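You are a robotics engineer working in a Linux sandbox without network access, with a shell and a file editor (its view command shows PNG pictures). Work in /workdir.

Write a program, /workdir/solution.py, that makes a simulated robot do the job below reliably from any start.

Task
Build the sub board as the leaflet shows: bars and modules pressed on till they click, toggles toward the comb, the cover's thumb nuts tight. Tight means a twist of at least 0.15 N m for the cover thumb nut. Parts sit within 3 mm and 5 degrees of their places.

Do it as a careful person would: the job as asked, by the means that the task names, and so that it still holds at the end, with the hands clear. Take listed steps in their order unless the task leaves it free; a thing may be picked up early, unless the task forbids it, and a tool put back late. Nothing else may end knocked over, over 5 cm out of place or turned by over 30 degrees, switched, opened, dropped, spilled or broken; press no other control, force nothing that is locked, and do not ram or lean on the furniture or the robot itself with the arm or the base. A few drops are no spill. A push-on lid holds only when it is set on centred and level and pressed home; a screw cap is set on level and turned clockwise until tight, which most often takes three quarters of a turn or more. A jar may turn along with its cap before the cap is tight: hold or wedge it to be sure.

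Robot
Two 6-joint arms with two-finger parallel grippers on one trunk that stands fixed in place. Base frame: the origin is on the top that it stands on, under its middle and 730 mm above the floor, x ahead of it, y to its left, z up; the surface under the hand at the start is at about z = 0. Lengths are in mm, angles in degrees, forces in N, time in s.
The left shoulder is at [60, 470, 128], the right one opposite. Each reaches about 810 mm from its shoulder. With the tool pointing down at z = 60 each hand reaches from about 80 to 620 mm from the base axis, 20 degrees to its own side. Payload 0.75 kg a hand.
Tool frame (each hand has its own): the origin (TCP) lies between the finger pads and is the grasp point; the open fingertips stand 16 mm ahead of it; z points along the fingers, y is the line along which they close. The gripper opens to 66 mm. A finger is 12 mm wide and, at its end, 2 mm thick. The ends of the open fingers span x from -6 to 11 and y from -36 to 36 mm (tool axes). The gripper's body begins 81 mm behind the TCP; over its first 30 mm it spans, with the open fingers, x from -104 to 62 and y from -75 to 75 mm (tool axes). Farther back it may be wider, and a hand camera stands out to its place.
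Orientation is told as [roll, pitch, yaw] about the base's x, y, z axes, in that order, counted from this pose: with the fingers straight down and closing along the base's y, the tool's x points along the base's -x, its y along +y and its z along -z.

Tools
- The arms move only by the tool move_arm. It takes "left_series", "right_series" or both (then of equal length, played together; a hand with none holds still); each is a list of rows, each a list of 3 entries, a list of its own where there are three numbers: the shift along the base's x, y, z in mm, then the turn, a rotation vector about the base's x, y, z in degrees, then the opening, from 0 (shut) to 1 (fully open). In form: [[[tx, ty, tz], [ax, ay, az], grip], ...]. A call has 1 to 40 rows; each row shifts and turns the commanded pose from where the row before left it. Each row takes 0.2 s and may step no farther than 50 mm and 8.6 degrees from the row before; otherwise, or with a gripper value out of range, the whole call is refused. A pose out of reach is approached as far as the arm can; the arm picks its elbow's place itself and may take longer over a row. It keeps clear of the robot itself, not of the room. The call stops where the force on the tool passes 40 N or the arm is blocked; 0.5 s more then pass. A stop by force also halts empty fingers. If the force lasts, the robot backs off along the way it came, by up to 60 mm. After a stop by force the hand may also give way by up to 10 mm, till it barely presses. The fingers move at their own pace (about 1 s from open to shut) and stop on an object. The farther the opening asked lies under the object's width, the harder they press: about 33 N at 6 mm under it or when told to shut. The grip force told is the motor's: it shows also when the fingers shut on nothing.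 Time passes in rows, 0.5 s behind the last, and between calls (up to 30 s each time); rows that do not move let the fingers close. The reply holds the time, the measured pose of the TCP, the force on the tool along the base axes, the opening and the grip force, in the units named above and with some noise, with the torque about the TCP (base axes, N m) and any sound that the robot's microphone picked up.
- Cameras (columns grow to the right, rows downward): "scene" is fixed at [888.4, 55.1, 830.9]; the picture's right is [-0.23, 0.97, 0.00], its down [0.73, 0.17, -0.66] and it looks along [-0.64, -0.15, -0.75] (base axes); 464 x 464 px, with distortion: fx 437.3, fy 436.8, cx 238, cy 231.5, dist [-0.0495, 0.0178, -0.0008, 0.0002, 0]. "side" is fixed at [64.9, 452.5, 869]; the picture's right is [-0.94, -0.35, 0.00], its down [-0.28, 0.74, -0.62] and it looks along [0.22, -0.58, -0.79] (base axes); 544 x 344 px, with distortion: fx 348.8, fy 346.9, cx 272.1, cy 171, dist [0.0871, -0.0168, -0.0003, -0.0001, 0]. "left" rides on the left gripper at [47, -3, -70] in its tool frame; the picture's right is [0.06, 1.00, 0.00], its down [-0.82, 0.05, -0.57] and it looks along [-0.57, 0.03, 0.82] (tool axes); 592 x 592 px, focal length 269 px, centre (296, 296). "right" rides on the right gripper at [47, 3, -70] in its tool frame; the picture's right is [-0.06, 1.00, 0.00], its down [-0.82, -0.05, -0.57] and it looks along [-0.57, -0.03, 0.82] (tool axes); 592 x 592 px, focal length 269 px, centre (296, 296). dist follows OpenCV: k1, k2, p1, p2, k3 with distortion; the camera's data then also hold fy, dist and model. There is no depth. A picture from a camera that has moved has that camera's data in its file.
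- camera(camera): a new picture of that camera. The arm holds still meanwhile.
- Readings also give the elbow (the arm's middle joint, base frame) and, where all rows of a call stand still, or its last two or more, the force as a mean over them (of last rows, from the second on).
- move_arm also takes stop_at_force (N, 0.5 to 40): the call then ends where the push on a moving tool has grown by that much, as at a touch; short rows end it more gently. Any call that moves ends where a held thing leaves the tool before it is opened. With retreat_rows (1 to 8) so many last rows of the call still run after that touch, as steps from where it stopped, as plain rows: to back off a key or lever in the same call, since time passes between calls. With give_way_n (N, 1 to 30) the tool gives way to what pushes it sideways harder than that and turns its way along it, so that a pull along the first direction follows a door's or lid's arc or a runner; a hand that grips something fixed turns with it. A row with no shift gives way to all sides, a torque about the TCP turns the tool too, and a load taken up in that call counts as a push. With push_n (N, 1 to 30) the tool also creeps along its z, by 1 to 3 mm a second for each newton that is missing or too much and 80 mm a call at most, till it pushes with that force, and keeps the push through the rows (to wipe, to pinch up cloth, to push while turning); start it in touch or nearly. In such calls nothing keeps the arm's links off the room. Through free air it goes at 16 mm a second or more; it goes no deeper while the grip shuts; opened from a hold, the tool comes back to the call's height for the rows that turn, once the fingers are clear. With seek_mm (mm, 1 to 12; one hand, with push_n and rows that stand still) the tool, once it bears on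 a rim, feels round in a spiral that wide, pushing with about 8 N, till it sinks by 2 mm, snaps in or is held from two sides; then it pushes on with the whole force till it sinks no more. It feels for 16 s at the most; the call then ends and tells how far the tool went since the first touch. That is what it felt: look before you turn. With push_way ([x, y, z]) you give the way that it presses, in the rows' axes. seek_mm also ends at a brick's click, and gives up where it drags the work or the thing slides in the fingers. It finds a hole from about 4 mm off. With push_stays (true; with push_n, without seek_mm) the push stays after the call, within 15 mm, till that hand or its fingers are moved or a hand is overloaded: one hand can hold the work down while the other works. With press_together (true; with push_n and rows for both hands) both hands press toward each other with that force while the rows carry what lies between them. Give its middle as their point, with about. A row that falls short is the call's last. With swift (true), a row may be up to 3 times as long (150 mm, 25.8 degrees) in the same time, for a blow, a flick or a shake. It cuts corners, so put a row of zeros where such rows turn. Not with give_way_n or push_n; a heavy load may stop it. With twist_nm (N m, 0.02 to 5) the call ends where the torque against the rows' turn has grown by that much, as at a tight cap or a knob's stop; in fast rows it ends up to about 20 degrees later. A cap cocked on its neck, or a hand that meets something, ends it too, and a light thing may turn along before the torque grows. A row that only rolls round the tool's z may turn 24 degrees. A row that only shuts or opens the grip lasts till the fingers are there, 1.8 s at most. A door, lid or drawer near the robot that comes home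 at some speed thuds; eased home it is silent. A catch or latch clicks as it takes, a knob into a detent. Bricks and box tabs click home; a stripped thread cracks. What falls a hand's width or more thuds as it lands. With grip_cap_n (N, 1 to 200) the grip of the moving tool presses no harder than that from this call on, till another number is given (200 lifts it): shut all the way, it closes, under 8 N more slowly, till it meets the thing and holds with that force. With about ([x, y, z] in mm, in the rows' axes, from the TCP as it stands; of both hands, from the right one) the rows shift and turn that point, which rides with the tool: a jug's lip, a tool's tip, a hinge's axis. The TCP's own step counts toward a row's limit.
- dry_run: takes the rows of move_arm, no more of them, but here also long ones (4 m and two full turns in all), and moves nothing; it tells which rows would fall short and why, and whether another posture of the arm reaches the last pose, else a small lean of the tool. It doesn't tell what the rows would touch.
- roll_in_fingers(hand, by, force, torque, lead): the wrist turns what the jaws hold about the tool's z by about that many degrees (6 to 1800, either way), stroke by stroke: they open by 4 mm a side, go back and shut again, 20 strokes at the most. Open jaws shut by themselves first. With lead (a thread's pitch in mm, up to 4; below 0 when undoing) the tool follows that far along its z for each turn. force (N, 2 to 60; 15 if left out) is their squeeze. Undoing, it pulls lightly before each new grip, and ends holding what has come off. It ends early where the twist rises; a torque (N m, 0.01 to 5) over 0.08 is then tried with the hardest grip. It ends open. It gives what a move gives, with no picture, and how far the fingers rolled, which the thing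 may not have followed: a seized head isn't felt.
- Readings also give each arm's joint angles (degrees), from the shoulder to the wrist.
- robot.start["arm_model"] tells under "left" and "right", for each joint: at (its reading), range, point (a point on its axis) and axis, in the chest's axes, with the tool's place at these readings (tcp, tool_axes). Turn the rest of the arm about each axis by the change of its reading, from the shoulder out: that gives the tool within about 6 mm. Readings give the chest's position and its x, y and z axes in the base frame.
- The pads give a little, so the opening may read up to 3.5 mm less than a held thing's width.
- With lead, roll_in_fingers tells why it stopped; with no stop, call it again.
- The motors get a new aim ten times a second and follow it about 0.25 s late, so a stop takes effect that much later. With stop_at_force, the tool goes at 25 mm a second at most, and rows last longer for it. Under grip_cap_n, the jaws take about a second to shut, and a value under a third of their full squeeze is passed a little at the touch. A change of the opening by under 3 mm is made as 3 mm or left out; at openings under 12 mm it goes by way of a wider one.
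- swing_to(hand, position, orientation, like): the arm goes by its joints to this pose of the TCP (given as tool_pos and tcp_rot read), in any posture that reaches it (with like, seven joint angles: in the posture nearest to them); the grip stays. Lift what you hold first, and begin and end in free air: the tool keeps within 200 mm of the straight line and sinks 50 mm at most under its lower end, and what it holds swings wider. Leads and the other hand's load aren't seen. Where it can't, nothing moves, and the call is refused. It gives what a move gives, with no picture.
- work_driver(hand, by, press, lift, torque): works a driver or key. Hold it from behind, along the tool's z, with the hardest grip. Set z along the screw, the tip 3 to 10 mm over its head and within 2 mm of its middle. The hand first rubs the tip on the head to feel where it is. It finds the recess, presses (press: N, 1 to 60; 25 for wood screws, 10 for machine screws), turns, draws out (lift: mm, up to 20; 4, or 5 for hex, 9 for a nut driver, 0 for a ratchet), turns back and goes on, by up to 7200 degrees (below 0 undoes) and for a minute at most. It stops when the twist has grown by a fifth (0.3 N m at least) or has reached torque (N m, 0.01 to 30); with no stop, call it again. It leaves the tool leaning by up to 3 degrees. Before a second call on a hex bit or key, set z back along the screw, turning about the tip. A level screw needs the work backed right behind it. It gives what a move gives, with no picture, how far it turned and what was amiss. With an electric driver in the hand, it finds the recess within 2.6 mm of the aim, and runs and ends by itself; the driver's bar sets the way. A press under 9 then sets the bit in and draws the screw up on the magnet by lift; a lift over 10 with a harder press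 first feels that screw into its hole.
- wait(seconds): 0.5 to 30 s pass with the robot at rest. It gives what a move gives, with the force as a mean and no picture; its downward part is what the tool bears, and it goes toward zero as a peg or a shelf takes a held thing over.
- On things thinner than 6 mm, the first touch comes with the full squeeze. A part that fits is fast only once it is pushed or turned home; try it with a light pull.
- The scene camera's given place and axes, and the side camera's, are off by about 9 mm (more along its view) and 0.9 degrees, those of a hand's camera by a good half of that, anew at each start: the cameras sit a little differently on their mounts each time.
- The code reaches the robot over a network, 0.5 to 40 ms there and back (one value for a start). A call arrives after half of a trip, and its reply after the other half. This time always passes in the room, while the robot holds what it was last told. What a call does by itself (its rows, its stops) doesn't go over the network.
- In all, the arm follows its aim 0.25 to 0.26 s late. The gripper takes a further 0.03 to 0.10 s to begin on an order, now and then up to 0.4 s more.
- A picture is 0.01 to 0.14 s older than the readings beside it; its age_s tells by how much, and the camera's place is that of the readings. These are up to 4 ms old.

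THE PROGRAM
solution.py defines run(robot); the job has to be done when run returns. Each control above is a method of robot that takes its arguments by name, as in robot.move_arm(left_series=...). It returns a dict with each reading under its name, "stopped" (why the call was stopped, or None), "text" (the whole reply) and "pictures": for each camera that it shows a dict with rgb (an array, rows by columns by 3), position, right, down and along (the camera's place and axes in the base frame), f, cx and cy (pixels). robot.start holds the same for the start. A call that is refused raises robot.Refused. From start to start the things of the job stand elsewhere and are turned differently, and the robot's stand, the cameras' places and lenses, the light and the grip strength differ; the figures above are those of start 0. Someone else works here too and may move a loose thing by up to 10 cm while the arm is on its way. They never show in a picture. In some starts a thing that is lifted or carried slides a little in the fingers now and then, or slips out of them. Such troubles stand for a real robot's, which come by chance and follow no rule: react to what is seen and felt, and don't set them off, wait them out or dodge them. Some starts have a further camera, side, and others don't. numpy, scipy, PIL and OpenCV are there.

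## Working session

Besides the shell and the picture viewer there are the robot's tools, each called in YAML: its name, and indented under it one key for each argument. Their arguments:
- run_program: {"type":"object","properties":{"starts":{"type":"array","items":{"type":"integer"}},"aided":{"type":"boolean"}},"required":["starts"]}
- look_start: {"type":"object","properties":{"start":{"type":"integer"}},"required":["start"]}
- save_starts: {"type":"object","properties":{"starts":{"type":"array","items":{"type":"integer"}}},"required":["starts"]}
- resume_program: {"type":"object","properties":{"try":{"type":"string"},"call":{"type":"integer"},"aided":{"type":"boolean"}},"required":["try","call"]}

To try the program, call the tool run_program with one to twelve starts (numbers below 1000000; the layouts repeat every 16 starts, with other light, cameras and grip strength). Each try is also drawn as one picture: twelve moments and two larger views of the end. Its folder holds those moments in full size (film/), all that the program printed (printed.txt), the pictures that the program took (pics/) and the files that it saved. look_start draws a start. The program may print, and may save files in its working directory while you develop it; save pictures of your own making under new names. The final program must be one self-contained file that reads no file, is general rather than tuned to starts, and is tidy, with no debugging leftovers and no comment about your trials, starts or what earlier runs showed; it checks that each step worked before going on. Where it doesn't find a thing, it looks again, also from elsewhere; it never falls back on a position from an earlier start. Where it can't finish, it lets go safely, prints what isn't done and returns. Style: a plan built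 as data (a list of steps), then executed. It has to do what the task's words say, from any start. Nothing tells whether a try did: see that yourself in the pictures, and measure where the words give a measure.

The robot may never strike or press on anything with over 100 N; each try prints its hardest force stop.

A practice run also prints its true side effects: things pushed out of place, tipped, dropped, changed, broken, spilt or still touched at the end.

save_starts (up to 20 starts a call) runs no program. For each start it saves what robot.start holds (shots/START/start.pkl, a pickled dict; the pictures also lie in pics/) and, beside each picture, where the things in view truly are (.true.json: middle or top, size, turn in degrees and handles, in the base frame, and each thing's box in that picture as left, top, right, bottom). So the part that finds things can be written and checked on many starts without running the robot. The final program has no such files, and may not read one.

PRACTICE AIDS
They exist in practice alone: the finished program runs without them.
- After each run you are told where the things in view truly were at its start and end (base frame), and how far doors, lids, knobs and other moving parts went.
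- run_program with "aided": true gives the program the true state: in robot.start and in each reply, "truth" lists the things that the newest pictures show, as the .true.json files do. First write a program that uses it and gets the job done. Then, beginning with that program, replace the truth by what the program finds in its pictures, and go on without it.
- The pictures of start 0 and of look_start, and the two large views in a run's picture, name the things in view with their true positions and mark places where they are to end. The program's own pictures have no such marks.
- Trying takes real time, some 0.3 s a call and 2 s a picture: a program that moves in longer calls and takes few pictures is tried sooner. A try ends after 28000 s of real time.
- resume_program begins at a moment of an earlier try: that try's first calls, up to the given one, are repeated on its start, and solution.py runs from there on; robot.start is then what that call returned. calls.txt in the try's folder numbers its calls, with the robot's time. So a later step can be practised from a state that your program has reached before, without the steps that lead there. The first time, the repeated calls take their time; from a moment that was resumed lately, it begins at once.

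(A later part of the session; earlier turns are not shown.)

```bash
cd /workdir/dev; cat src/70_job.py; cat debug.py hooks.py
```

```text
# ----------------------------------------------------------------------------------------------
# The job, as the leaflet shows it
# ----------------------------------------------------------------------------------------------
MODULES = [('main switch', 2, 'red', ()), ('earth leakage breaker', 2, 'black', (-9,)),
           ('twenty five amp breaker', 1, 'yellow', (0,)), ('first twenty amp breaker', 1, 'blue', (0,)),
           ('second twenty amp breaker', 1, 'blue', (0,)), ('ten amp breaker', 1, 'orange', (0,)),
           ('six amp breaker', 1, 'green', (0,)), ('blank module', 1, None, ())]
PATIENCE = 9000
module = functools.cache(module)


def make_parts():
    parts = [Part(name, module(*looks), (x, y, BOARD_TOP)) for (name, *looks), (x, y, _) in zip(MODULES, MODULE_NESTS)]
    parts += [Part('sub board cover', cover(), (408, -373, BOARD_TOP)), Part('earth bar', bar('green')),
              Part('neutral bar', bar('blue')), Part('comb busbar', comb())]
    kind = entry()
    parts += [Part(f'cable entry {k}', kind) for k in range(3)]
    kind = nut()
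    parts += [Part(f'cover thumb nut {k}', kind) for k in range(2)]
    return parts


Step = namedtuple('Step', 'action name goal seating screws', defaults=[None, False])


def choose(bench, step, barred):
    """The first leg for the part that the step calls for, or for another part that is in its way."""
    for part in bench.parts:
        if part.frame is None and part.last_seen is not None and not bench.seek(part):
            part.last_seen = None
    parts = [part for part in bench.parts if step.name in part.name and not part.seat]
    if all(part.frame is None for part in parts) and not bench.seek(parts[0]):
        raise Trouble('it is nowhere to be seen')
    arms = list(bench.arms.values())
    routes = [(*plan_route(part, step, arms, bench.relief(part), barred), part)
              for part in parts if part.frame is not None]
    leg, cost, part = min(routes, key=lambda route: route[1])
    if cost > 6 * LEG_COST:
        others = [other for other in bench.parts if other.frame is not None and not other.seat and other is not part]
        for other in sorted(others, key=lambda other: np.linalg.norm(other.middle() - part.middle()))[:3]:
            clearing, effort = plan_route(other, None, arms, bench.relief(other), barred)
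            if effort + plan_route(part, step, arms, bench.relief(part, other), barred)[1] < cost:
                return clearing
    if leg is None or (len(barred) > 1 and foot_room(leg.arm, (leg.origin @ leg.grasp)[None], leg.width) < 12):
        barred.clear()
        place = part.middle()
        draw_out(bench, part)
        part.lose(place)
        raise Mishap('there is no way to take hold of it')
    return leg


def detour(bench, leg, step):
    """A leg that sets the held part down at some other place, or else where it came from."""
    other = plan_route(leg.part, step, list(bench.arms.values()), bench.relief(), held=leg)[0]
    return other or leg._replace(target=leg.origin, final=False)


def confirm_seat(bench, leg, fast):
    """Looks whether the part that has been let go sits in its place, from more sides where it seems not to.

    A part that is fast is not torn out again for a near miss."""
    arm, part, middle = leg.arm, leg.part, pose(leg.part.shape.middle)
    arm.set_opening(FULL_OPENING)
    views, scene, seated = [bench.look(arm)], bench.bodies(part) + [bench.table], part.moved(leg.target)
    for _ in range(3):
        views += bench.look_at(arm, seated.middle(), 110 + part.shape.radius, earlier=[view.frame for view in views])
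        near, far = (fit_body(views, seated, scene, spread, search, 3, True)
                     for spread, search in ((doubt((0.3, 0.5, 0.3), 0.5), 0), (doubt(2.5, 4), 1500)))
        part.frame, fit = far if far[1].score > near[1].score + 0.08 else near
        miss = offset(part.frame @ middle, leg.target @ middle)
        dbg('RESULT', part.name, near[1].score, far[1].score, offset(far[0] @ middle, leg.target @ middle), truth_of(part.name))
        tilt = angle(part.frame[:3, 2], Z) / 2 if part.kind.twins is ANY_WAY else np.linalg.norm(miss[3:])
        distance = np.linalg.norm([*miss[:2], max(miss[2], 0)]) if fit.score > 0.18 else np.inf
        if distance < 3 and tilt < 5:
            break
    else:
        if not fast or distance > 8:
            raise Mishap('it does not sit in its place')
        print(f'The {part.name} is fast, but seems to sit {distance:.0f} mm and {tilt:.0f} degrees off its place.')
    part.seat = leg


def put_in(bench, step):
    """Brings a part to its seat, by way of as many set-downs and new tries as it takes."""
    barred, leg, reason = [], None, 'it would not come to its place'
    for _ in range(20):
        if max(arm.reply['time'] for arm in bench.arms.values()) > PATIENCE:
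            raise Trouble('it takes too long')
        try:
            if leg is not None and leg.arm.held is not None:
                leg = detour(bench, leg, step)
                dbg('DETOUR', leg.target[:3, 3])
            else:
                leg = choose(bench, step, barred)
                dbg('LEG', leg.part.name, leg.arm.side, carry(leg.square, (PAD_X, 0, TIP - PAD_DEPTH)), leg.final, leg.origin[:3, 3], leg.target[:3, 3], angle((leg.origin @ leg.grasp)[:3, 2], -Z))
                barred.append((leg.arm.side, leg.origin @ leg.grasp))
                if not approach(bench, leg):
                    barred.pop()
                    continue
                pick(bench, leg)
                barred.pop()
            if not leg.final:
                set_down(bench, leg.arm, leg.target)
                continue
            seat(bench, leg.arm, leg.target, step.seating)
            if step.screws:
                return confirm_seat(bench, leg, tighten(leg.arm, leg.target))
            let_go(bench, leg.arm)
            return confirm_seat(bench, leg, step.seating.clicks)
        except Mishap as mishap:
            dbg('MISHAP', step.name, mishap)
            reason = mishap
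    raise Trouble(reason)


def snug_up(bench, step):
    """Tries a nut again that the other may have eased."""
    leg = min((part.seat for part in bench.parts if part.seat), key=lambda leg: np.linalg.norm((leg.target - step.goal)[:3, 3]))
    bench.use(leg.arm)
    for _ in range(2):
        with contextlib.suppress(Mishap):
            bench.travel(leg.arm, shifted(about_nut(step.goal), 35 * Z))
            bench.look(leg.arm)
            if tighten(leg.arm, step.goal):
                return
    raise Trouble('the nut does not get tight')


def make_plan():
    plan = [Step(put_in, 'cable entry', pose((376.6, CASE_Y + y, z)), Seating(30, WALL_TOP - z, WALL_TOP - z - 5, 0, 0, 10, False, 0))
            for y, z in ((55, 23.6), (0, 26.4), (-55, 23.6))]
    plan += [Step(put_in, name, pose((CASE_X + 60, CASE_Y + y, FLOOR)), Seating(12, 4.6, 3.2, 0, 1, 32, True, 0))
             for name, y in (('earth bar', 43), ('neutral bar', -43))]
    edge = CASE_Y + 5 * SLOT
    for name, poles, colour, _ in MODULES:
        goal = pose((CASE_X, edge - SLOT * poles / 2, MODULE_FOOT))
        seating = Seating(80, 5.2 if colour else 19.1, 4.8, -5 if colour and poles == 1 else -3 * bool(colour), 0, 32, True, 0)
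        plan.append(Step(put_in, name.replace('first ', '').replace('second ', ''), goal, seating))
        edge -= SLOT * poles
    plan.append(Step(put_in, 'comb busbar', pose((253.5, CASE_Y - SLOT, 60.7)), Seating(42, 9.8, 6, 0, 1, 12, False, 1)))
    plan.append(Step(put_in, 'sub board cover', pose((CASE_X, CASE_Y, 48)), Seating(56, 10, 2.8, 0, 1, 8, False, 0)))
    plan += [Step(put_in, 'cover thumb nut', pose((*stud, 92)), Seating(14, 5.5, 4.7, 0, 0, 3.5, False, 0), True) for stud in STUDS]
    plan += [Step(snug_up, 'last turn of a thumb nut', pose((*stud, 92))) for stud in STUDS]
    return plan


def clear_hands(bench):
    """Sets down whatever is still held, and takes both hands away."""
    for arm in sorted(bench.arms.values(), key=lambda arm: arm.parked):
        with contextlib.suppress(Mishap):
            if arm.held is not None:
                lowest = carry(arm.tool() @ arm.in_hand, arm.held.shape.points)
                arm.move(shifted(arm.tool(), -bench.relief().gap(lowest, 0) * Z), 8, touch=True)
                let_go(bench, arm)
            bench.park(arm)


def run(robot):
    bench, plan = Bench(robot, make_parts()), make_plan()
    try:
        bench.survey()
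        while plan:
            plan[0].action(bench, plan[0])
            checkpoint(bench, plan[0])
            plan.pop(0)
    except (Trouble, Mishap, robot.Refused) as trouble:
        print(f'Not done: {", ".join(step.name for step in plan)}. Stopped at the first of them: {trouble}.')
    clear_hands(bench)

# ======================= DEV ONLY =======================
import pickle, traceback, time
np.set_printoptions(precision=2, suppress=True, linewidth=200)
class Recorder:
    def __init__(s, robot):
        s._r = robot; s.start = robot.start; s.Refused = robot.Refused; s.log = [('start', {}, s._pack(robot.start))]
    def _pack(s, r):
        r = dict(r); r['pictures'] = {k: dict(p, rgb=cv2.imencode('.jpg', np.asarray(p['rgb']), [1, 98, cv2.IMWRITE_JPEG_SAMPLING_FACTOR, cv2.IMWRITE_JPEG_SAMPLING_FACTOR_444])[1]) for k, p in r.get('pictures', {}).items()}
        return r
    def __getattr__(s, name):
        def f(**kw):
            r = getattr(s._r, name)(**kw); s.log.append((name, kw, s._pack(r))); return r
        return f
REC = None
_LOG = []
def dbg(*a):
    _LOG.append(f'[{len(REC.log) - 1 if REC else 0}] ' + ' '.join(f'{x:.2f}' if isinstance(x, (float, np.floating)) else str(x) for x in a))
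def run(robot):
    global REC
    REC = Recorder(robot); t = time.process_time()
    try: main(REC)
    except Exception: dbg(traceback.format_exc()); print(traceback.format_exc()[-600:])
    finally:
        dbg('cpu', time.process_time() - t); finish()
        pickle.dump(REC.log, open('replay.pkl', 'wb')); open('log.txt', 'w').write('\n'.join(_LOG) + '\n')
def said(r): return [l for l in r['text'].splitlines() if not l.startswith(('left_','right_','chest','time','left joints','right joints'))]
def truth_of(name): return [(*map(int,t['centre']),int(t['yaw']),t['tilt']) for t in REC.log[-1][2].get('truth',[]) if t['name'] in name and 195<t['centre'][0]<385 and -260<t['centre'][1]<70]
VIEWS=[]
_look=Bench.look
def _look2(b,arm):
    v=_look(b,arm); VIEWS.append((arm.held and arm.held.name,len(REC.log)-1,arm.side,v.frame,v.blinds,{p.name:p.frame for p in b.parts},arm.mount,v.located))
    if not v.located: dbg('NOT LOCATED')
    return v
Bench.look=_look2
_call=Arm.call
def _call2(a,control,**kw):
    r=_call(a,control,**kw); t=[l for l in said(r) if not l.startswith('stops so far')]
    if t and t!=['heard: snap'] and control!='roll_in_fingers': dbg('SAID',t)
    CMDS.append((len(REC.log)-1,a.side,a.command,a.joints,a.guessing))
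    return r
Arm.call=_call2; CMDS=[]
STATES=[]
def checkpoint(b,step):
    STATES.append((len(REC.log)-1,step.name,pickle.dumps(({p.name:(p.frame,bool(p.seat),p.last_seen) for p in b.parts},{s:(a.calibration.__dict__,a.lag.__dict__,{k:v for k,v in a.__dict__.items() if k not in('robot','calibration','lag','reply','held')}) for s,a in b.arms.items()},b.stand.frame))))
    dbg('CHECKPOINT',step.name)
def finish():
    pickle.dump(VIEWS,open('views.pkl','wb')); pickle.dump(STATES,open('states.pkl','wb')); pickle.dump(CMDS,open('cmds.pkl','wb'))

_survey=Bench.survey
def _survey2(b):
    _survey(b); dbg('SURVEY missing',[p.name for p in b.parts if p.frame is None]); checkpoint(b,Step(None,'survey',None))
Bench.survey=_survey2

PATIENCE=3600
```

```bash
cd /workdir/dev; cat src/35_search.py; cat src/30_vision.py | head -c 12000
```

```text
# ----------------------------------------------------------------------------------------------
# Searching pictures for a part: by its colours first, then by its edges
# ----------------------------------------------------------------------------------------------
WORK_AREA = np.array([(30, -640, -5), (640, 400, 130)])
CELL = 2
Skin = namedtuple('Skin', 'points normals material area')
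Find = namedtuple('Find', 'frame fit fill worth')
NEUTRAL = [MATERIALS.index(name) for name in ('white', 'case', 'grey', 'steel', 'black', 'gloss', 'dark')]
BELIEVED = 0.72


def tint(rgb):
    """Two measures of hue and one of brightness."""
    red, green, blue = np.moveaxis(np.log(np.asarray(rgb, np.float32) + 12), -1, 0)
    return np.stack([red - blue, green - (red + blue) / 2, (red + green + blue) / 3], axis=-1)


def tint_density(tints, usual, glossy):
    """How likely each tint is for a material whose usual tint is given."""
    hue = np.hypot(*usual[:2])
    way = usual[:2] / max(hue, 1e-6)
    widths = np.array([0.06 + 0.12 * hue, 0.02 + 0.05 * hue, 0.6 if glossy else 0.38], np.float32)
    away = tints - usual.astype(np.float32)
    if hue > 0.15:
        away = away @ np.array([[way[0], -way[1], 0], [way[1], way[0], 0], [0, 0, 1]], np.float32)
    return (1 + ((away / widths) ** 2).sum(-1) / 6) ** -4.5 / widths.prod()


@functools.cache
def skin_of(shape):
    """Sample points of a shape's outside, but for its screws, each with the area that it stands for."""
    pitch, rows = shape.radius / 45, []
    for axis, side in itertools.product(range(3), (1, -1)):
        ticks = [np.arange(low + pitch / 2, high, pitch) for low, high in shape.bounds.T]
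        ticks[axis] = [shape.middle[axis]]
        eye = shape.middle + 2000 * side * np.eye(3)[axis]
        rays = (np.array(list(itertools.product(*ticks))) - eye) / 2000
        depth, solid, normal = shape.cast(eye, rays)
        met = np.isfinite(depth)
        rows.append(np.c_[eye + rays[met] * depth[met, None], normal[met], shape.material[solid[met]],
                          pitch ** 2 * np.abs(normal[met, axis])])
    rows, kept = np.vstack(rows), []
    for material in np.unique(rows[:, 6]):
        own = np.random.default_rng(0).permutation(rows[rows[:, 6] == material])
        share = len(own) / len(rows)
        if share > 0.1 or MATERIALS[int(material)] not in ('steel', 'grey'):
            kept.append(own[:int(220 * share) + 14])
            kept[-1][:, 7] *= len(own) / len(kept[-1]) * (2.5 if share < 0.1 else 1)
    kept = np.vstack(kept).astype(np.float32)
    return Skin(kept[:, :3], kept[:, 3:6], kept[:, 6].astype(int), kept[:, 7])


class Evidence:
    """For each spot of a view: how much more it looks like each material than like the known scene."""

    def __init__(self, view, scene):
        self.view = view
        self.size = view.size // CELL
        columns, rows = np.meshgrid(*(np.arange(n) for n in self.size))
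        pixels = CELL * np.c_[columns.ravel(), rows.ravel()] + (CELL - 1) / 2
        self.rays = view.rays(pixels)
        hits = cast(scene, view.eye, self.rays)
        blind = cv2.erode(view.blind_depth(pixels).reshape(rows.shape), np.ones((3, 3), np.uint8)).ravel()
        self.depth = np.minimum(hits.depth, blind)
        self.material = np.where(blind < hits.depth, MATERIALS.index('black'), hits.material)
        self.open = (blind > hits.depth) & np.isfinite(hits.depth)
        tints = tint(cv2.resize(view.rgb, tuple(self.size), interpolation=cv2.INTER_AREA)).reshape(-1, 3)
        usual = tint(PALETTE)
        some = np.flatnonzero(self.open & (self.depth < 2 * view.eye[2]) & (hits.normal[:, 2] > 0.7))[::7]
        for _ in range(5 if len(some) else 0):
            away = tints[some] - usual[self.material[some]]
            agree = np.exp(-0.5 * ((away / (0.1, 0.05, 0.4)) ** 2).sum(1))
            usual += agree @ away / (agree.sum() + 5)
        self.density = np.array([tint_density(tints, colour - 0.15 * Z, name == 'gloss')
                                 for name, colour in zip(MATERIALS, usual)])
        self.weigh()
        self.drop_large(False)

    def weigh(self):
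        expected = np.zeros(len(self.depth), np.float32)
        for material in np.unique(self.material[self.material >= 0]):
            near = cv2.dilate((self.material == material).astype(np.uint8).reshape(self.size[::-1]), None)
            expected = np.maximum(expected, self.density[material] * near.ravel())
        anything = expected + 0.1 * self.density.max(0) + 0.1
        self.odds = np.maximum(np.log(self.density / anything + 1e-6), -2.3) / 2.3 * self.open

    def drop_large(self, everywhere):
        """Leaves out unexplained patches that are too wide for a small part, or only those of the floor."""
        strange = (self.odds[NEUTRAL].max(0) > 0.2) | (self.material == MATERIALS.index('dark'))
        width = int(48 * self.view.focal / max(self.view.eye[2], 60) / CELL)
        patches = cv2.medianBlur(strange.astype(np.uint8).reshape(self.size[::-1]), 5)
        patches = cv2.morphologyEx(patches, cv2.MORPH_OPEN, cv2.getStructuringElement(cv2.MORPH_ELLIPSE, (width, width)))
        aside = self.view.eye[1] + self.rays[:, 1] * np.minimum(self.depth, 1e4) < BOARD_Y[0] - 30
        self.open &= (cv2.dilate(patches, None, iterations=2).ravel() == 0) | ~(everywhere | aside)
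        self.odds *= self.open

    def add(self, body):
        hits = cast([body], self.view.eye, self.rays)
        first = hits.depth < self.depth
        self.depth[first], self.material[first] = hits.depth[first], hits.material[first]
        self.weigh()

    def likeness(self, skin, frames):
        """For each frame: the area of the skin that looks right less what looks wrong, and all that shows."""
        seen = (inverse(self.view.frame) @ frames).astype(np.float32)
        local = carry_all(seen, skin.points)
        depth = np.maximum(local[..., 2], 1)
        facing = -np.einsum('fnk,fnk->fn', skin.normals @ np.swapaxes(seen[:, :3, :3], 1, 2), local)
        column, row = (((self.view.centre[k] + 0.5 + self.view.focal * local[..., k] / depth) / CELL).astype(int)
                       for k in (0, 1))
        inside = (column > 0) & (column < self.size[0]) & (row > 0) & (row < self.size[1])
        index = np.where(inside, row * self.size[0] + column, 0)
        shows = inside & (depth < self.depth[index] + 4) & self.open[index]
        area = np.maximum(facing, 0) / np.linalg.norm(local, axis=2) * skin.area * shows
        lit = 0.35 + 0.65 * np.maximum(frames[:, 2, :3].astype(np.float32) @ skin.normals.T, 0)
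        return (area * lit * np.maximum(self.odds[skin.material, index], -lit)).sum(1), (area * lit).sum(1)

    def contrast(self, first, second):
        """For each spot where two bodies would look different: how much more it looks like the first."""
        hits = [cast([body], self.view.eye, self.rays) for body in (first, second)]
        materials = np.array([np.where(hit.depth < self.depth, hit.material, self.material) for hit in hits])
        rows = np.flatnonzero((materials[0] != materials[1]) & self.open)
        density = self.density[materials[:, rows], rows] + 0.03 * self.density[:, rows].max(0) + 0.03
        return np.tanh(np.log(density[0] / density[1]) / 2)

    def spots(self, skin, near, reach):
        """Points of the known scene that seem hidden by the skin's materials, their rays, and how surely."""
        odds = self.odds[np.unique(skin.material)].max(0).astype(np.float32).reshape(self.size[::-1])
        odds = cv2.blur(odds, (3, 3)).ravel()
        rows = np.flatnonzero((odds > 0.3) & self.open)
        points = self.view.eye + self.rays[rows] * self.depth[rows, None]
        wanted = (np.all((points > WORK_AREA[0]) & (points < WORK_AREA[1]), axis=1)
                  & (np.linalg.norm(points[:, :2] - near[:2], axis=1) < reach))
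        return np.c_[points, self.rays[rows], odds[rows] ** 2 * self.depth[rows] ** 2][wanted]


def laid_down(shape, relief, places, axes):
    """Frames of a shape with these axes and its middle over these places, lowered till it touches."""
    frames = pose(places - axes @ shape.middle, axes)
    points = carry_all(frames, shape.points[::len(shape.points) // 200 + 1])
    frames[:, 2, 3] -= (points[..., 2] - relief.under(points, -2)).min(1)
    return frames


def difference(kind, frames, frame):
    """How far the part's corners move at most between each of the frames and frame, twins counted alike."""
    corners = np.array(list(itertools.product(*kind.shape.bounds.T)))
    there = carry_all(frame @ np.array(kind.twins), corners)
    return np.linalg.norm(carry_all(frames, corners)[:, None] - there, axis=3).max(2).min(1)


def leaders(kind, frames, worth, among, count):
    """The best frames that are unlike each other and not all at one spot."""
    order, best = np.flatnonzero(among)[np.argsort(-worth[among])[:600]], []
    places = carry_all(frames, kind.shape.middle[None])[:, 0, :2]
    while len(order) and len(best) < count:
        best.append(order[0])
        order = order[difference(kind, frames[order], frames[best[-1]]) > 0.4 * kind.shape.radius]
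        same_spot = np.linalg.norm(places - places[best[-1]], axis=1) < kind.shape.radius
        if same_spot[best].sum() >= 0.6 * count:
            order = order[~same_spot[order]]
    return best


def guesses(kind, evidence, relief, near, reach, spurned):
    """The likeliest frames of a part by its colours, level ones and leaning ones."""
    rng, shape, skin = np.random.default_rng(2), kind.shape, skin_of(kind.shape)
    spots = [e.spots(skin, near, reach) for e in evidence]
    evidence = [e for e, found in zip(evidence, spots) if len(found) > 3]
    if not evidence:
        return []

    def chance(places):
        """Less for places off the board's end, and near those that have been looked into."""
        odds = np.exp(np.minimum(places[:, 1] - BOARD_Y[0] + 50, 0) / 35)
        for place in spurned:
            odds[np.linalg.norm(places[:, :2] - place[:2], axis=1) < 1.3 * shape.radius] *= 0.02
        return odds

    total, spots = 2500, np.vstack(spots)
    weights = spots[:, 6] * chance(spots)
    spots = spots[rng.choice(len(spots), total, p=weights / weights.sum())]
    rests = np.array([swing(down, -Z) for down, _ in kind.rests])
    axes = turn(rng.uniform(0, 360, (total, 1)) * Z) @ rests[rng.integers(len(rests), size=total)]
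    height = np.abs(axes[:, 2]) @ (shape.bounds[1] - shape.bounds[0]) * rng.uniform(0.3, 1, total)
    places = spots[:, :3] + spots[:, 3:6] * (height / np.minimum(spots[:, 5], -0.3))[:, None]
    for scale, count in ((1, 40), (0.6, 26), (0.35, 16), (0.2, 12), (0.1, 8), (0, 6)):
        frames = laid_down(shape, relief, places, axes)
        worth = sum(e.likeness(skin, frames)[0] for e in evidence)
        worth = np.where(frames[:, 2, 3] < 110, np.minimum(worth, worth * chance(places)), -np.inf)
        rest = np.array([angle(axes @ down, -Z) < 1 for down, _ in kind.rests])
        level = rest.any(0)
        best = leaders(kind, frames, worth, level, count) + leaders(kind, frames, worth, ~level, count // 2)
        best = list(dict.fromkeys(best + [i for own in rest for i in leaders(kind, frames, worth, own, count // 6)]))
        if scale:
            parents = np.repeat(best, 30)
            jitter = rng.normal(size=(len(parents), 6)) * scale * np.r_[[0.3 * shape.radius] * 3, 25, 25, 25]
            jitter[:, 3:5] *= rng.random((len(parents), 1)) < np.where(level[parents, None], 0.25, 1)
            jitter[::30] = 0
            places, axes = places[parents] + jitter[:, :3], turn(jitter[:, 3:]) @ axes[parents]
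    return [frames[i] for i in best if worth[i] > 0.3 * worth.max() > 0]


def confirm(part, frame, evidence, scene, relief, spread):
    """Fits the part's edges near frame, lying level if it will, and weighs the result."""
    shape, skin = part.shape, skin_of(part.shape)
    views = [e.view for e in evidence if e.likeness(skin, frame[None])[1][0] > 0.1 * shape.radius ** 2]

    def weighed(frame, fit):
        right, area = np.sum([e.likeness(skin, frame[None]) for e in evidence], axis=0)[:, 0]
        fill = right / max(area, 0.35 * shape.radius ** 2)
        hover = frame[2, 3] - laid_down(shape, relief, carry(frame, shape.middle), frame[None, :3, :3])[0, 2, 3]
        return Find(frame, fit, fill, fit.score * min(1, fit.support / 12) + fill / 2 - max(abs(hover) - 2, 0) / 30)

    free = weighed(*fit_body(views, part.moved(frame), scene, spread, 600))
    axes = free.frame[:3, :3]
    down = min((axes @ down for down, _ in part.kind.rests), key=lambda down: down[2])
    if angle(down, -Z) > 16 or free.worth < BELIEVED - 0.25:
        return free
    frame = laid_down(shape, relief, carry(free.frame, shape.middle), (swing(down, -Z) @ axes)[None])[0]
    level = weighed(*fit_body(views, part.moved(frame), scene, doubt((2, 2, 0.6), (0.4, 0.4, 3)), 200, 2))
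    return level if level.worth > free.worth - 0.04 else free._replace(worth=free.worth - 0.04)


def tell_apart(part, find, evidence, scene, relief):
    """The find, or one of its doubles where the colours speak for that."""
    for _ in range(2):
        frames = [find.frame @ double for double in part.kind.doubles]
        votes = [np.concatenate([e.contrast(part.moved(frame), part.moved(find.frame)) for e in evidence])
                 for frame in frames]
        votes = [vote.sum() / (len(vote) + 20) for vote in votes]
        dbg('doubles', votes) if max(votes, default=-1) > -0.3 else None
        if max(votes, default=0) <= 0:
            break
        find = confirm(part, frames[np.argmax(votes)], evidence, scene, relief, doubt(1, 2))
    return find


def look_alikes(part, relief):
    """The part's frame, and for a small part also its frame upside down."""
    frames = [part.frame]
    if part.shape.radius < 25:
        axes = part.frame[:3, :3] @ turn(180 * Y)
        frames.append(laid_down(part.shape, relief, part.middle(), axes[None])[0])
    return frames


def search(part, evidence, scene, relief, near=np.zeros(2), reach=np.inf):
    """The best find of the part within reach of near, or None."""
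    spurned = []
    for _ in range(3):
        frames = guesses(part.kind, evidence, relief, near, reach, spurned)
        finds = [confirm(part, frame, evidence, scene, relief, doubt(2 + part.shape.radius / 30, 5)) for frame in frames]
        best = max(finds, key=lambda find: find.worth, default=None)
        if best is None or best.worth > BELIEVED:
            return best and tell_apart(part, best, evidence, scene, relief)
        spurned += [carry(frame, part.shape.middle) for frame in frames[:2]]
    return None


def search_all(parts, views, scene):
    """Gives frames to those of the parts that the views show: the large ones first, the surest first."""
    scene, evidence = list(scene), [Evidence(view, scene) for view in views]

    def accept(part, find):
        part.frame = find.frame
        scene.append(part)
        for e in evidence:
            e.add(part)

    relief = Relief(scene)
    for part in parts:
        if part.nest is not None and part.last_seen is None:
            find = confirm(part, part.nest, evidence, scene, relief, doubt(1.5, 1))
            if find.worth > BELIEVED + 0.05:
                accept(part, tell_apart(part, find, evidence, scene, relief))
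    for least in (1e6, 8e4, 2e4, 0):
        wanted = [part for part in parts if part.frame is None and np.ptp(part.shape.bounds, axis=0).prod() > least]
        if least == 2e4:
            for e in evidence:
                e.drop_large(True)
        while wanted:
            relief = Relief(scene)
            finds = [(search(part, evidence, scene, relief), part) for part in {p.shape: p for p in wanted}.values()]
            finds = sorted((pair for pair in finds if pair[0]), key=lambda pair: -pair[0].worth)
            taken = []
            for find, part in finds:
                if all(np.linalg.norm(carry(find.frame, part.shape.middle) - other.middle()) > other.shape.radius
                       for other in taken):
                    accept(part, find)
                    taken.append(part)
            wanted = [part for part in wanted if part.frame is None and any(part.shape is p.shape for _, p in finds)]
# ----------------------------------------------------------------------------------------------
# Pictures, and fitting shapes to their edges
# ----------------------------------------------------------------------------------------------
class View:
    """A picture, its camera's frame, and the fingers that stand in front of it."""

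    def __init__(self, picture, frame, blinds=()):
        self.rgb = np.asarray(picture['rgb'], np.float32)
        self.focal = picture['f']
        self.centre = np.array([picture['cx'], picture['cy']]) - 0.5
        if np.any(picture.get('dist', 0)):
            lens = np.array([[self.focal, 0, self.centre[0]], [0, picture['fy'], self.centre[1]], [0, 0, 1]])
            ideal = lens.copy()
            ideal[1, 1] = self.focal
            self.rgb = cv2.undistort(self.rgb, lens, np.asarray(picture['dist'], float), None, ideal)
        self.size = np.array(self.rgb.shape[1::-1])
        self.frame, self.blinds, self.located = frame, blinds, False

    @property
    def eye(self):
        return self.frame[:3, 3]

    def project(self, points):
        local = carry(inverse(self.frame), points)
        depth = local[..., 2]
        return self.centre + self.focal * local[..., :2] / np.maximum(depth, 1e-3)[..., None], depth

    def inside(self, pixels, margin=0):
        return np.all((pixels >= margin) & (pixels <= self.size - 1 - margin), axis=-1)

    def local_rays(self, pixels):
        return np.c_[(pixels - self.centre) / self.focal, np.ones(len(pixels))]

    def rays(self, pixels):
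        return self.local_rays(pixels) @ self.frame[:3, :3].T

    def blind_depth(self, pixels):
        """How far along each pixel's ray a finger begins."""
        rays, depth = self.local_rays(pixels), np.full(len(pixels), np.inf)
        for planes in self.blinds:
            rate = rays @ planes[:, :3].T
            reach = -planes[:, 3] / np.where(np.abs(rate) < 1e-9, 1e-9, rate)
            enter = np.where(rate < 0, reach, 0).max(1)
            leave = np.where(rate >= 0, reach, np.inf).min(1)
            depth = np.where(enter < leave, np.minimum(depth, enter), depth)
        return depth

    def sample(self, pixels):
        grid = pixels.astype(np.float32).reshape(len(pixels), -1, 2)
        values = cv2.remap(self.rgb, grid, None, cv2.INTER_LINEAR, borderMode=cv2.BORDER_REPLICATE)
        return values.reshape(pixels.shape[:-1] + (3,))


Edges = namedtuple('Edges', 'points tangents owner contrast weight')


def even_out(edges):
    """Lessens the weight of long straight edges, whose points all share one error."""
    lines = np.c_[edges.tangents, np.cross(edges.points, edges.tangents)]
    which = np.unique(np.round(lines, 2), axis=0, return_inverse=True)[1].ravel()
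    edges.weight[:] *= np.maximum(np.bincount(which, edges.weight)[which] / 3, 1) ** -0.75


def image_normals(view, points, tangents):
    pixels, depth = view.project(points)
    way = unit(view.project(points + 0.1 * tangents)[0] - pixels)
    return pixels, np.c_[-way[:, 1], way[:, 0]], depth


def seen_edges(view, body, scene, most=700):
    """The body's edge points that show in the view, and the change of colour expected across each."""
    points, tangents, owner = body.shape.edges(carry(inverse(body.frame), view.eye))
    world, way = carry(body.frame, points), tangents @ body.frame[:3, :3].T
    pixels, normals, depth = image_normals(view, world, way)
    length = np.linalg.norm(np.cross(way, unit(world - view.eye)), axis=1) * body.shape.spacing * view.focal
    length /= np.maximum(depth, 1)
    rows = np.flatnonzero(view.inside(pixels, 4) & (depth > 15) & (length > 0.25))
    rows = rows[::len(rows) // (4 * most) + 1]
    across = np.array([-1.4, -0.12, 0.12, 1.4])
    probes = (pixels[rows, None] + across[:, None] * normals[rows, None]).reshape(-1, 2)
    hits = cast([body] + [b for b in scene if b.name != body.name], view.eye, view.rays(probes))
    reach, material, own = hits.depth.reshape(-1, 4), hits.material.reshape(-1, 4), hits.body.reshape(-1, 4) == 0
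    facing, depth = hits.normal.reshape(-1, 4, 3), depth[rows]
    reach = np.minimum(reach, 1e5)

    def differ(i, j, jump):
        return ((material[:, i] != material[:, j]) | ((facing[:, i] * facing[:, j]).sum(1) < 0.6)
                | (np.abs(reach[:, i] - reach[:, j]) > jump))

    stroke = owner[rows] < 0
    slack = 0.5 + depth / 200
    on_it = ((np.abs(reach[:, 1:3] - depth[:, None]) < slack[:, None]) & own[:, 1:3]).any(1)
    good = on_it & (reach[:, 1:3].min(1) > depth - slack) & (stroke | differ(1, 2, 2 * slack))
    wide = (pixels[rows, None] + np.array([-3, 3])[:, None] * normals[rows, None]).reshape(-1, 2)
    good &= view.blind_depth(wide).reshape(-1, 2).min(1) > depth
    colour = PALETTE[material] * (0.65 + 0.35 * facing[..., 2:])
    contrast = np.log(colour[:, 2] / colour[:, 1])
    same = material[:, 1] == material[:, 2]
    contrast[(material[:, 1:3] < 0).any(1) | stroke] = 0
    weight = np.minimum(length[rows] / 4, 1.0) * np.where(same & ~stroke, 0.4, 1.0)
    weight *= np.where(differ(0, 1, 12 * slack) | differ(2, 3, 12 * slack), 0.25, 1.0)
    keep = np.flatnonzero(good)
    keep = keep[::len(keep) // most + 1]
    rows = rows[keep]
    return Edges(points[rows], tangents[rows], owner[rows], contrast[keep], weight[keep])


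STEP = 0.5


def edge_profiles(view, pixels, normals, edges, span):
    """How well the picture shows each edge, at half-pixel steps across it."""
    steps = np.arange(-span - 2.5, span + 2.6, STEP)
    spots = pixels[:, None] + steps[:, None] * normals[:, None]
    along = 1.3 * np.c_[normals[:, 1], -normals[:, 0]][:, None]
    colour = (view.sample(spots) + view.sample(spots + along) + view.sample(spots - along)) / 3
    x = np.arange(-5, 6) * STEP
    bell = np.exp(-x ** 2 / (2 * 0.7 ** 2))
    level = cv2.filter2D(colour, -1, np.full((1, 11), 1 / 11))[:, 5:-5] + 25
    slope = cv2.filter2D(colour, -1, (x * bell / (x * x * bell).sum())[None])[:, 5:-5]
    slope /= cv2.blur(level, (21, 1))
    size = np.linalg.norm(edges.contrast, axis=1)[:, None]
    signed = (slope * unit(edges.contrast)[:, None]).sum(2)
    vague = np.clip(1 - size / 1.2, 0.1, 1)
    response = np.maximum(signed, 0) * (1 - vague) + vague * np.linalg.norm(slope, axis=2)
    dark = edges.owner < 0
    if dark.any():
        curve = (x * x - (x * x * bell).sum() / bell.sum()) * bell
        ridge = cv2.filter2D(colour[dark], -1, (curve / np.abs(curve).sum())[None])[:, 5:-5] / level[dark]
        response[dark] = 3 * np.maximum(ridge.mean(2), 0)
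    return response ** 2 / (response ** 2 + 0.06 ** 2), response


def profile_peaks(quality, response, span):
    """Offsets of the profiles' peaks, and their strength (zero where there is no peak)."""
    left, mid, right = response[:, :-2], response[:, 1:-1], response[:, 2:]
    peak = (mid > left) & (mid >= right)
    fine = np.where(peak, 0.5 * (right - left) / np.maximum(2 * mid - left - right, 1e-9), 0)
    places = (np.arange(1, response.shape[1] - 1) + fine) * STEP - span
    beside = cv2.dilate(mid, np.ones((1, 11), np.uint8))
    strength = np.where(peak, quality[:, 1:-1] * mid / np.maximum(beside, 1e-9), 0)
    best = np.argsort(-strength, axis=1)[:, :8]
    return np.take_along_axis(places, best, 1), np.take_along_axis(strength, best, 1)


def edge_rates(view, world, normals, pivot):
    """Pixels that each edge point moves across its edge as its body is nudged about pivot."""
    local = carry(inverse(view.frame), world)
    push = np.c_[normals, -(normals * local[:, :2]).sum(1) / local[:, 2]] * (view.focal / local[:, 2:])
    push = push @ view.frame[:3, :3].T
    return np.c_[push, np.cross(world - pivot, push) * RAD]


def match_peaks(places, strength, expected, width):
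    """Each edge point's likeliest offset, and how far to trust it."""
    odds = strength * np.exp(-0.5 * ((places - expected[:, None]) / width) ** 2)
    best = odds.argmax(1)
    rows = np.arange(len(best))
    return places[rows, best], odds[rows, best] ** 2 / (odds.sum(1) + 0.15) ** 2 * 1.3, odds[rows, best]


Fit = namedtuple('Fit', 'step spread score support')
PIXEL_NOISE = 1.3


def fit_step(rates, weight, quality, response, span, mean, spread, rng, search, thorough):
    """The small step, near a prior, that best lays edge points on their peaks."""
    places, strength = profile_peaks(quality, response, span)
    stiffness = np.linalg.inv(spread)
    starts = [np.zeros(6)]
    if search:
        some = np.arange(len(weight))[::len(weight) // 250 + 1]
        blur = max(1.2, span / 12)
        soft = cv2.GaussianBlur(cv2.dilate(quality[some], np.ones((1, 3), np.uint8)), (0, 1), blur / STEP)
        trials = mean + rng.normal(size=(search, 6)) @ np.linalg.cholesky(spread).T
        for narrow in (0.35, 0.15, 0):
            moves = trials @ rates[some].T
            index = np.clip(np.rint((moves + span) / STEP), 0, soft.shape[1] - 1).astype(int)
            worth = (soft[np.arange(len(some)), index] * (np.abs(moves) < span)) @ weight[some]
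            worth *= 1 - 0.004 * (((trials - mean) @ stiffness) * (trials - mean)).sum(1)
            order, leaders = np.argsort(-worth)[:300], []
            while len(order) and len(leaders) < (24 if narrow else 5):
                leaders.append(order[0])
                order = order[np.sqrt(((moves[order] - moves[order[0]]) ** 2).mean(1)) > blur]
            trials = trials[leaders]
            if narrow:
                jitter = rng.normal(size=(len(trials), search // 40, 6)) @ np.linalg.cholesky(spread).T
                jitter[:, 0] = 0
                trials = (trials[:, None] + narrow * jitter).reshape(-1, 6)
        starts += list(trials)

    def refined(step, widths):
        for width in widths:
            target, trust, _ = match_peaks(places, strength, rates @ step, width)
            scaled = rates.T * (trust * weight / PIXEL_NOISE ** 2)
            total = scaled @ rates + stiffness
            step = np.linalg.solve(total, scaled @ target + stiffness @ mean)
        score = match_peaks(places, strength, rates @ step, 0.8)[2] @ weight
        worth = score - 0.25 * (step - mean) @ stiffness @ (step - mean)
        return worth, Fit(step, np.linalg.inv(total), score / weight.sum(), weight.sum())

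    fits = [refined(step, (2.5, 2.0, 1.5, 1.2, 1.0, 0.8) if search else (1.5, 1.2, 1.0, 0.8, 0.8)) for step in starts]
    best = max(fits, key=lambda fit: fit[0])[1]
    if thorough:
        sizes, ways = np.linalg.eigh(best.spread)
        fits += [refined(best.step + k * np.sqrt(sizes[i]) * ways[:, i], (1.0, 1.0, 0.8, 0.8))
                 for i in (-1, -2) for k in (-12, -9, -6, -4, 4, 6, 9, 12)]
    return max(fits, key=lambda fit: fit[0])[1]


def fit_frame(start, spread, measure, search=2000, rounds=3, thorough=False):
    """Fits a frame near start. measure(frame, span) gives rates, weights and profiles of edge points."""
    rng, frame, fit = np.random.default_rng(1), start, Fit(np.zeros(6), spread, 0.0, 0.0)
    wide = spread
    for k in range(rounds):
        hunt = search if k == 0 or (k == 1 and np.trace(wide) > 0) else 0
        found = measure(frame, wide if hunt else None)
        if found is None:
            return start, Fit(np.zeros(6), spread, 0.0, 0.0)
        rates, weight, quality, response, span = found
        mean = offset(start, frame)
        fit = fit_step(rates, weight, quality, response, span, mean if k == 0 or not hunt else 0 * mean,
                       wide if hunt else spread, rng, hunt, thorough and k < 2)
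        frame = nudged(frame, fit.step)
        wide = spread * (0.12 if span > 14 and k == 0 and rounds > 3 else 0)
    return frame, fit


def measure_edges(groups, spread, sign=1):
    """Profiles for groups of (view, world points, world tangents, edges, pivot)."""
    placed = []
    for view, world, way, edges, pivot in groups:
        if len(world):
            pixels, normals, _ = image_normals(view, world, way)
            placed.append((view, pixels, normals, edge
```

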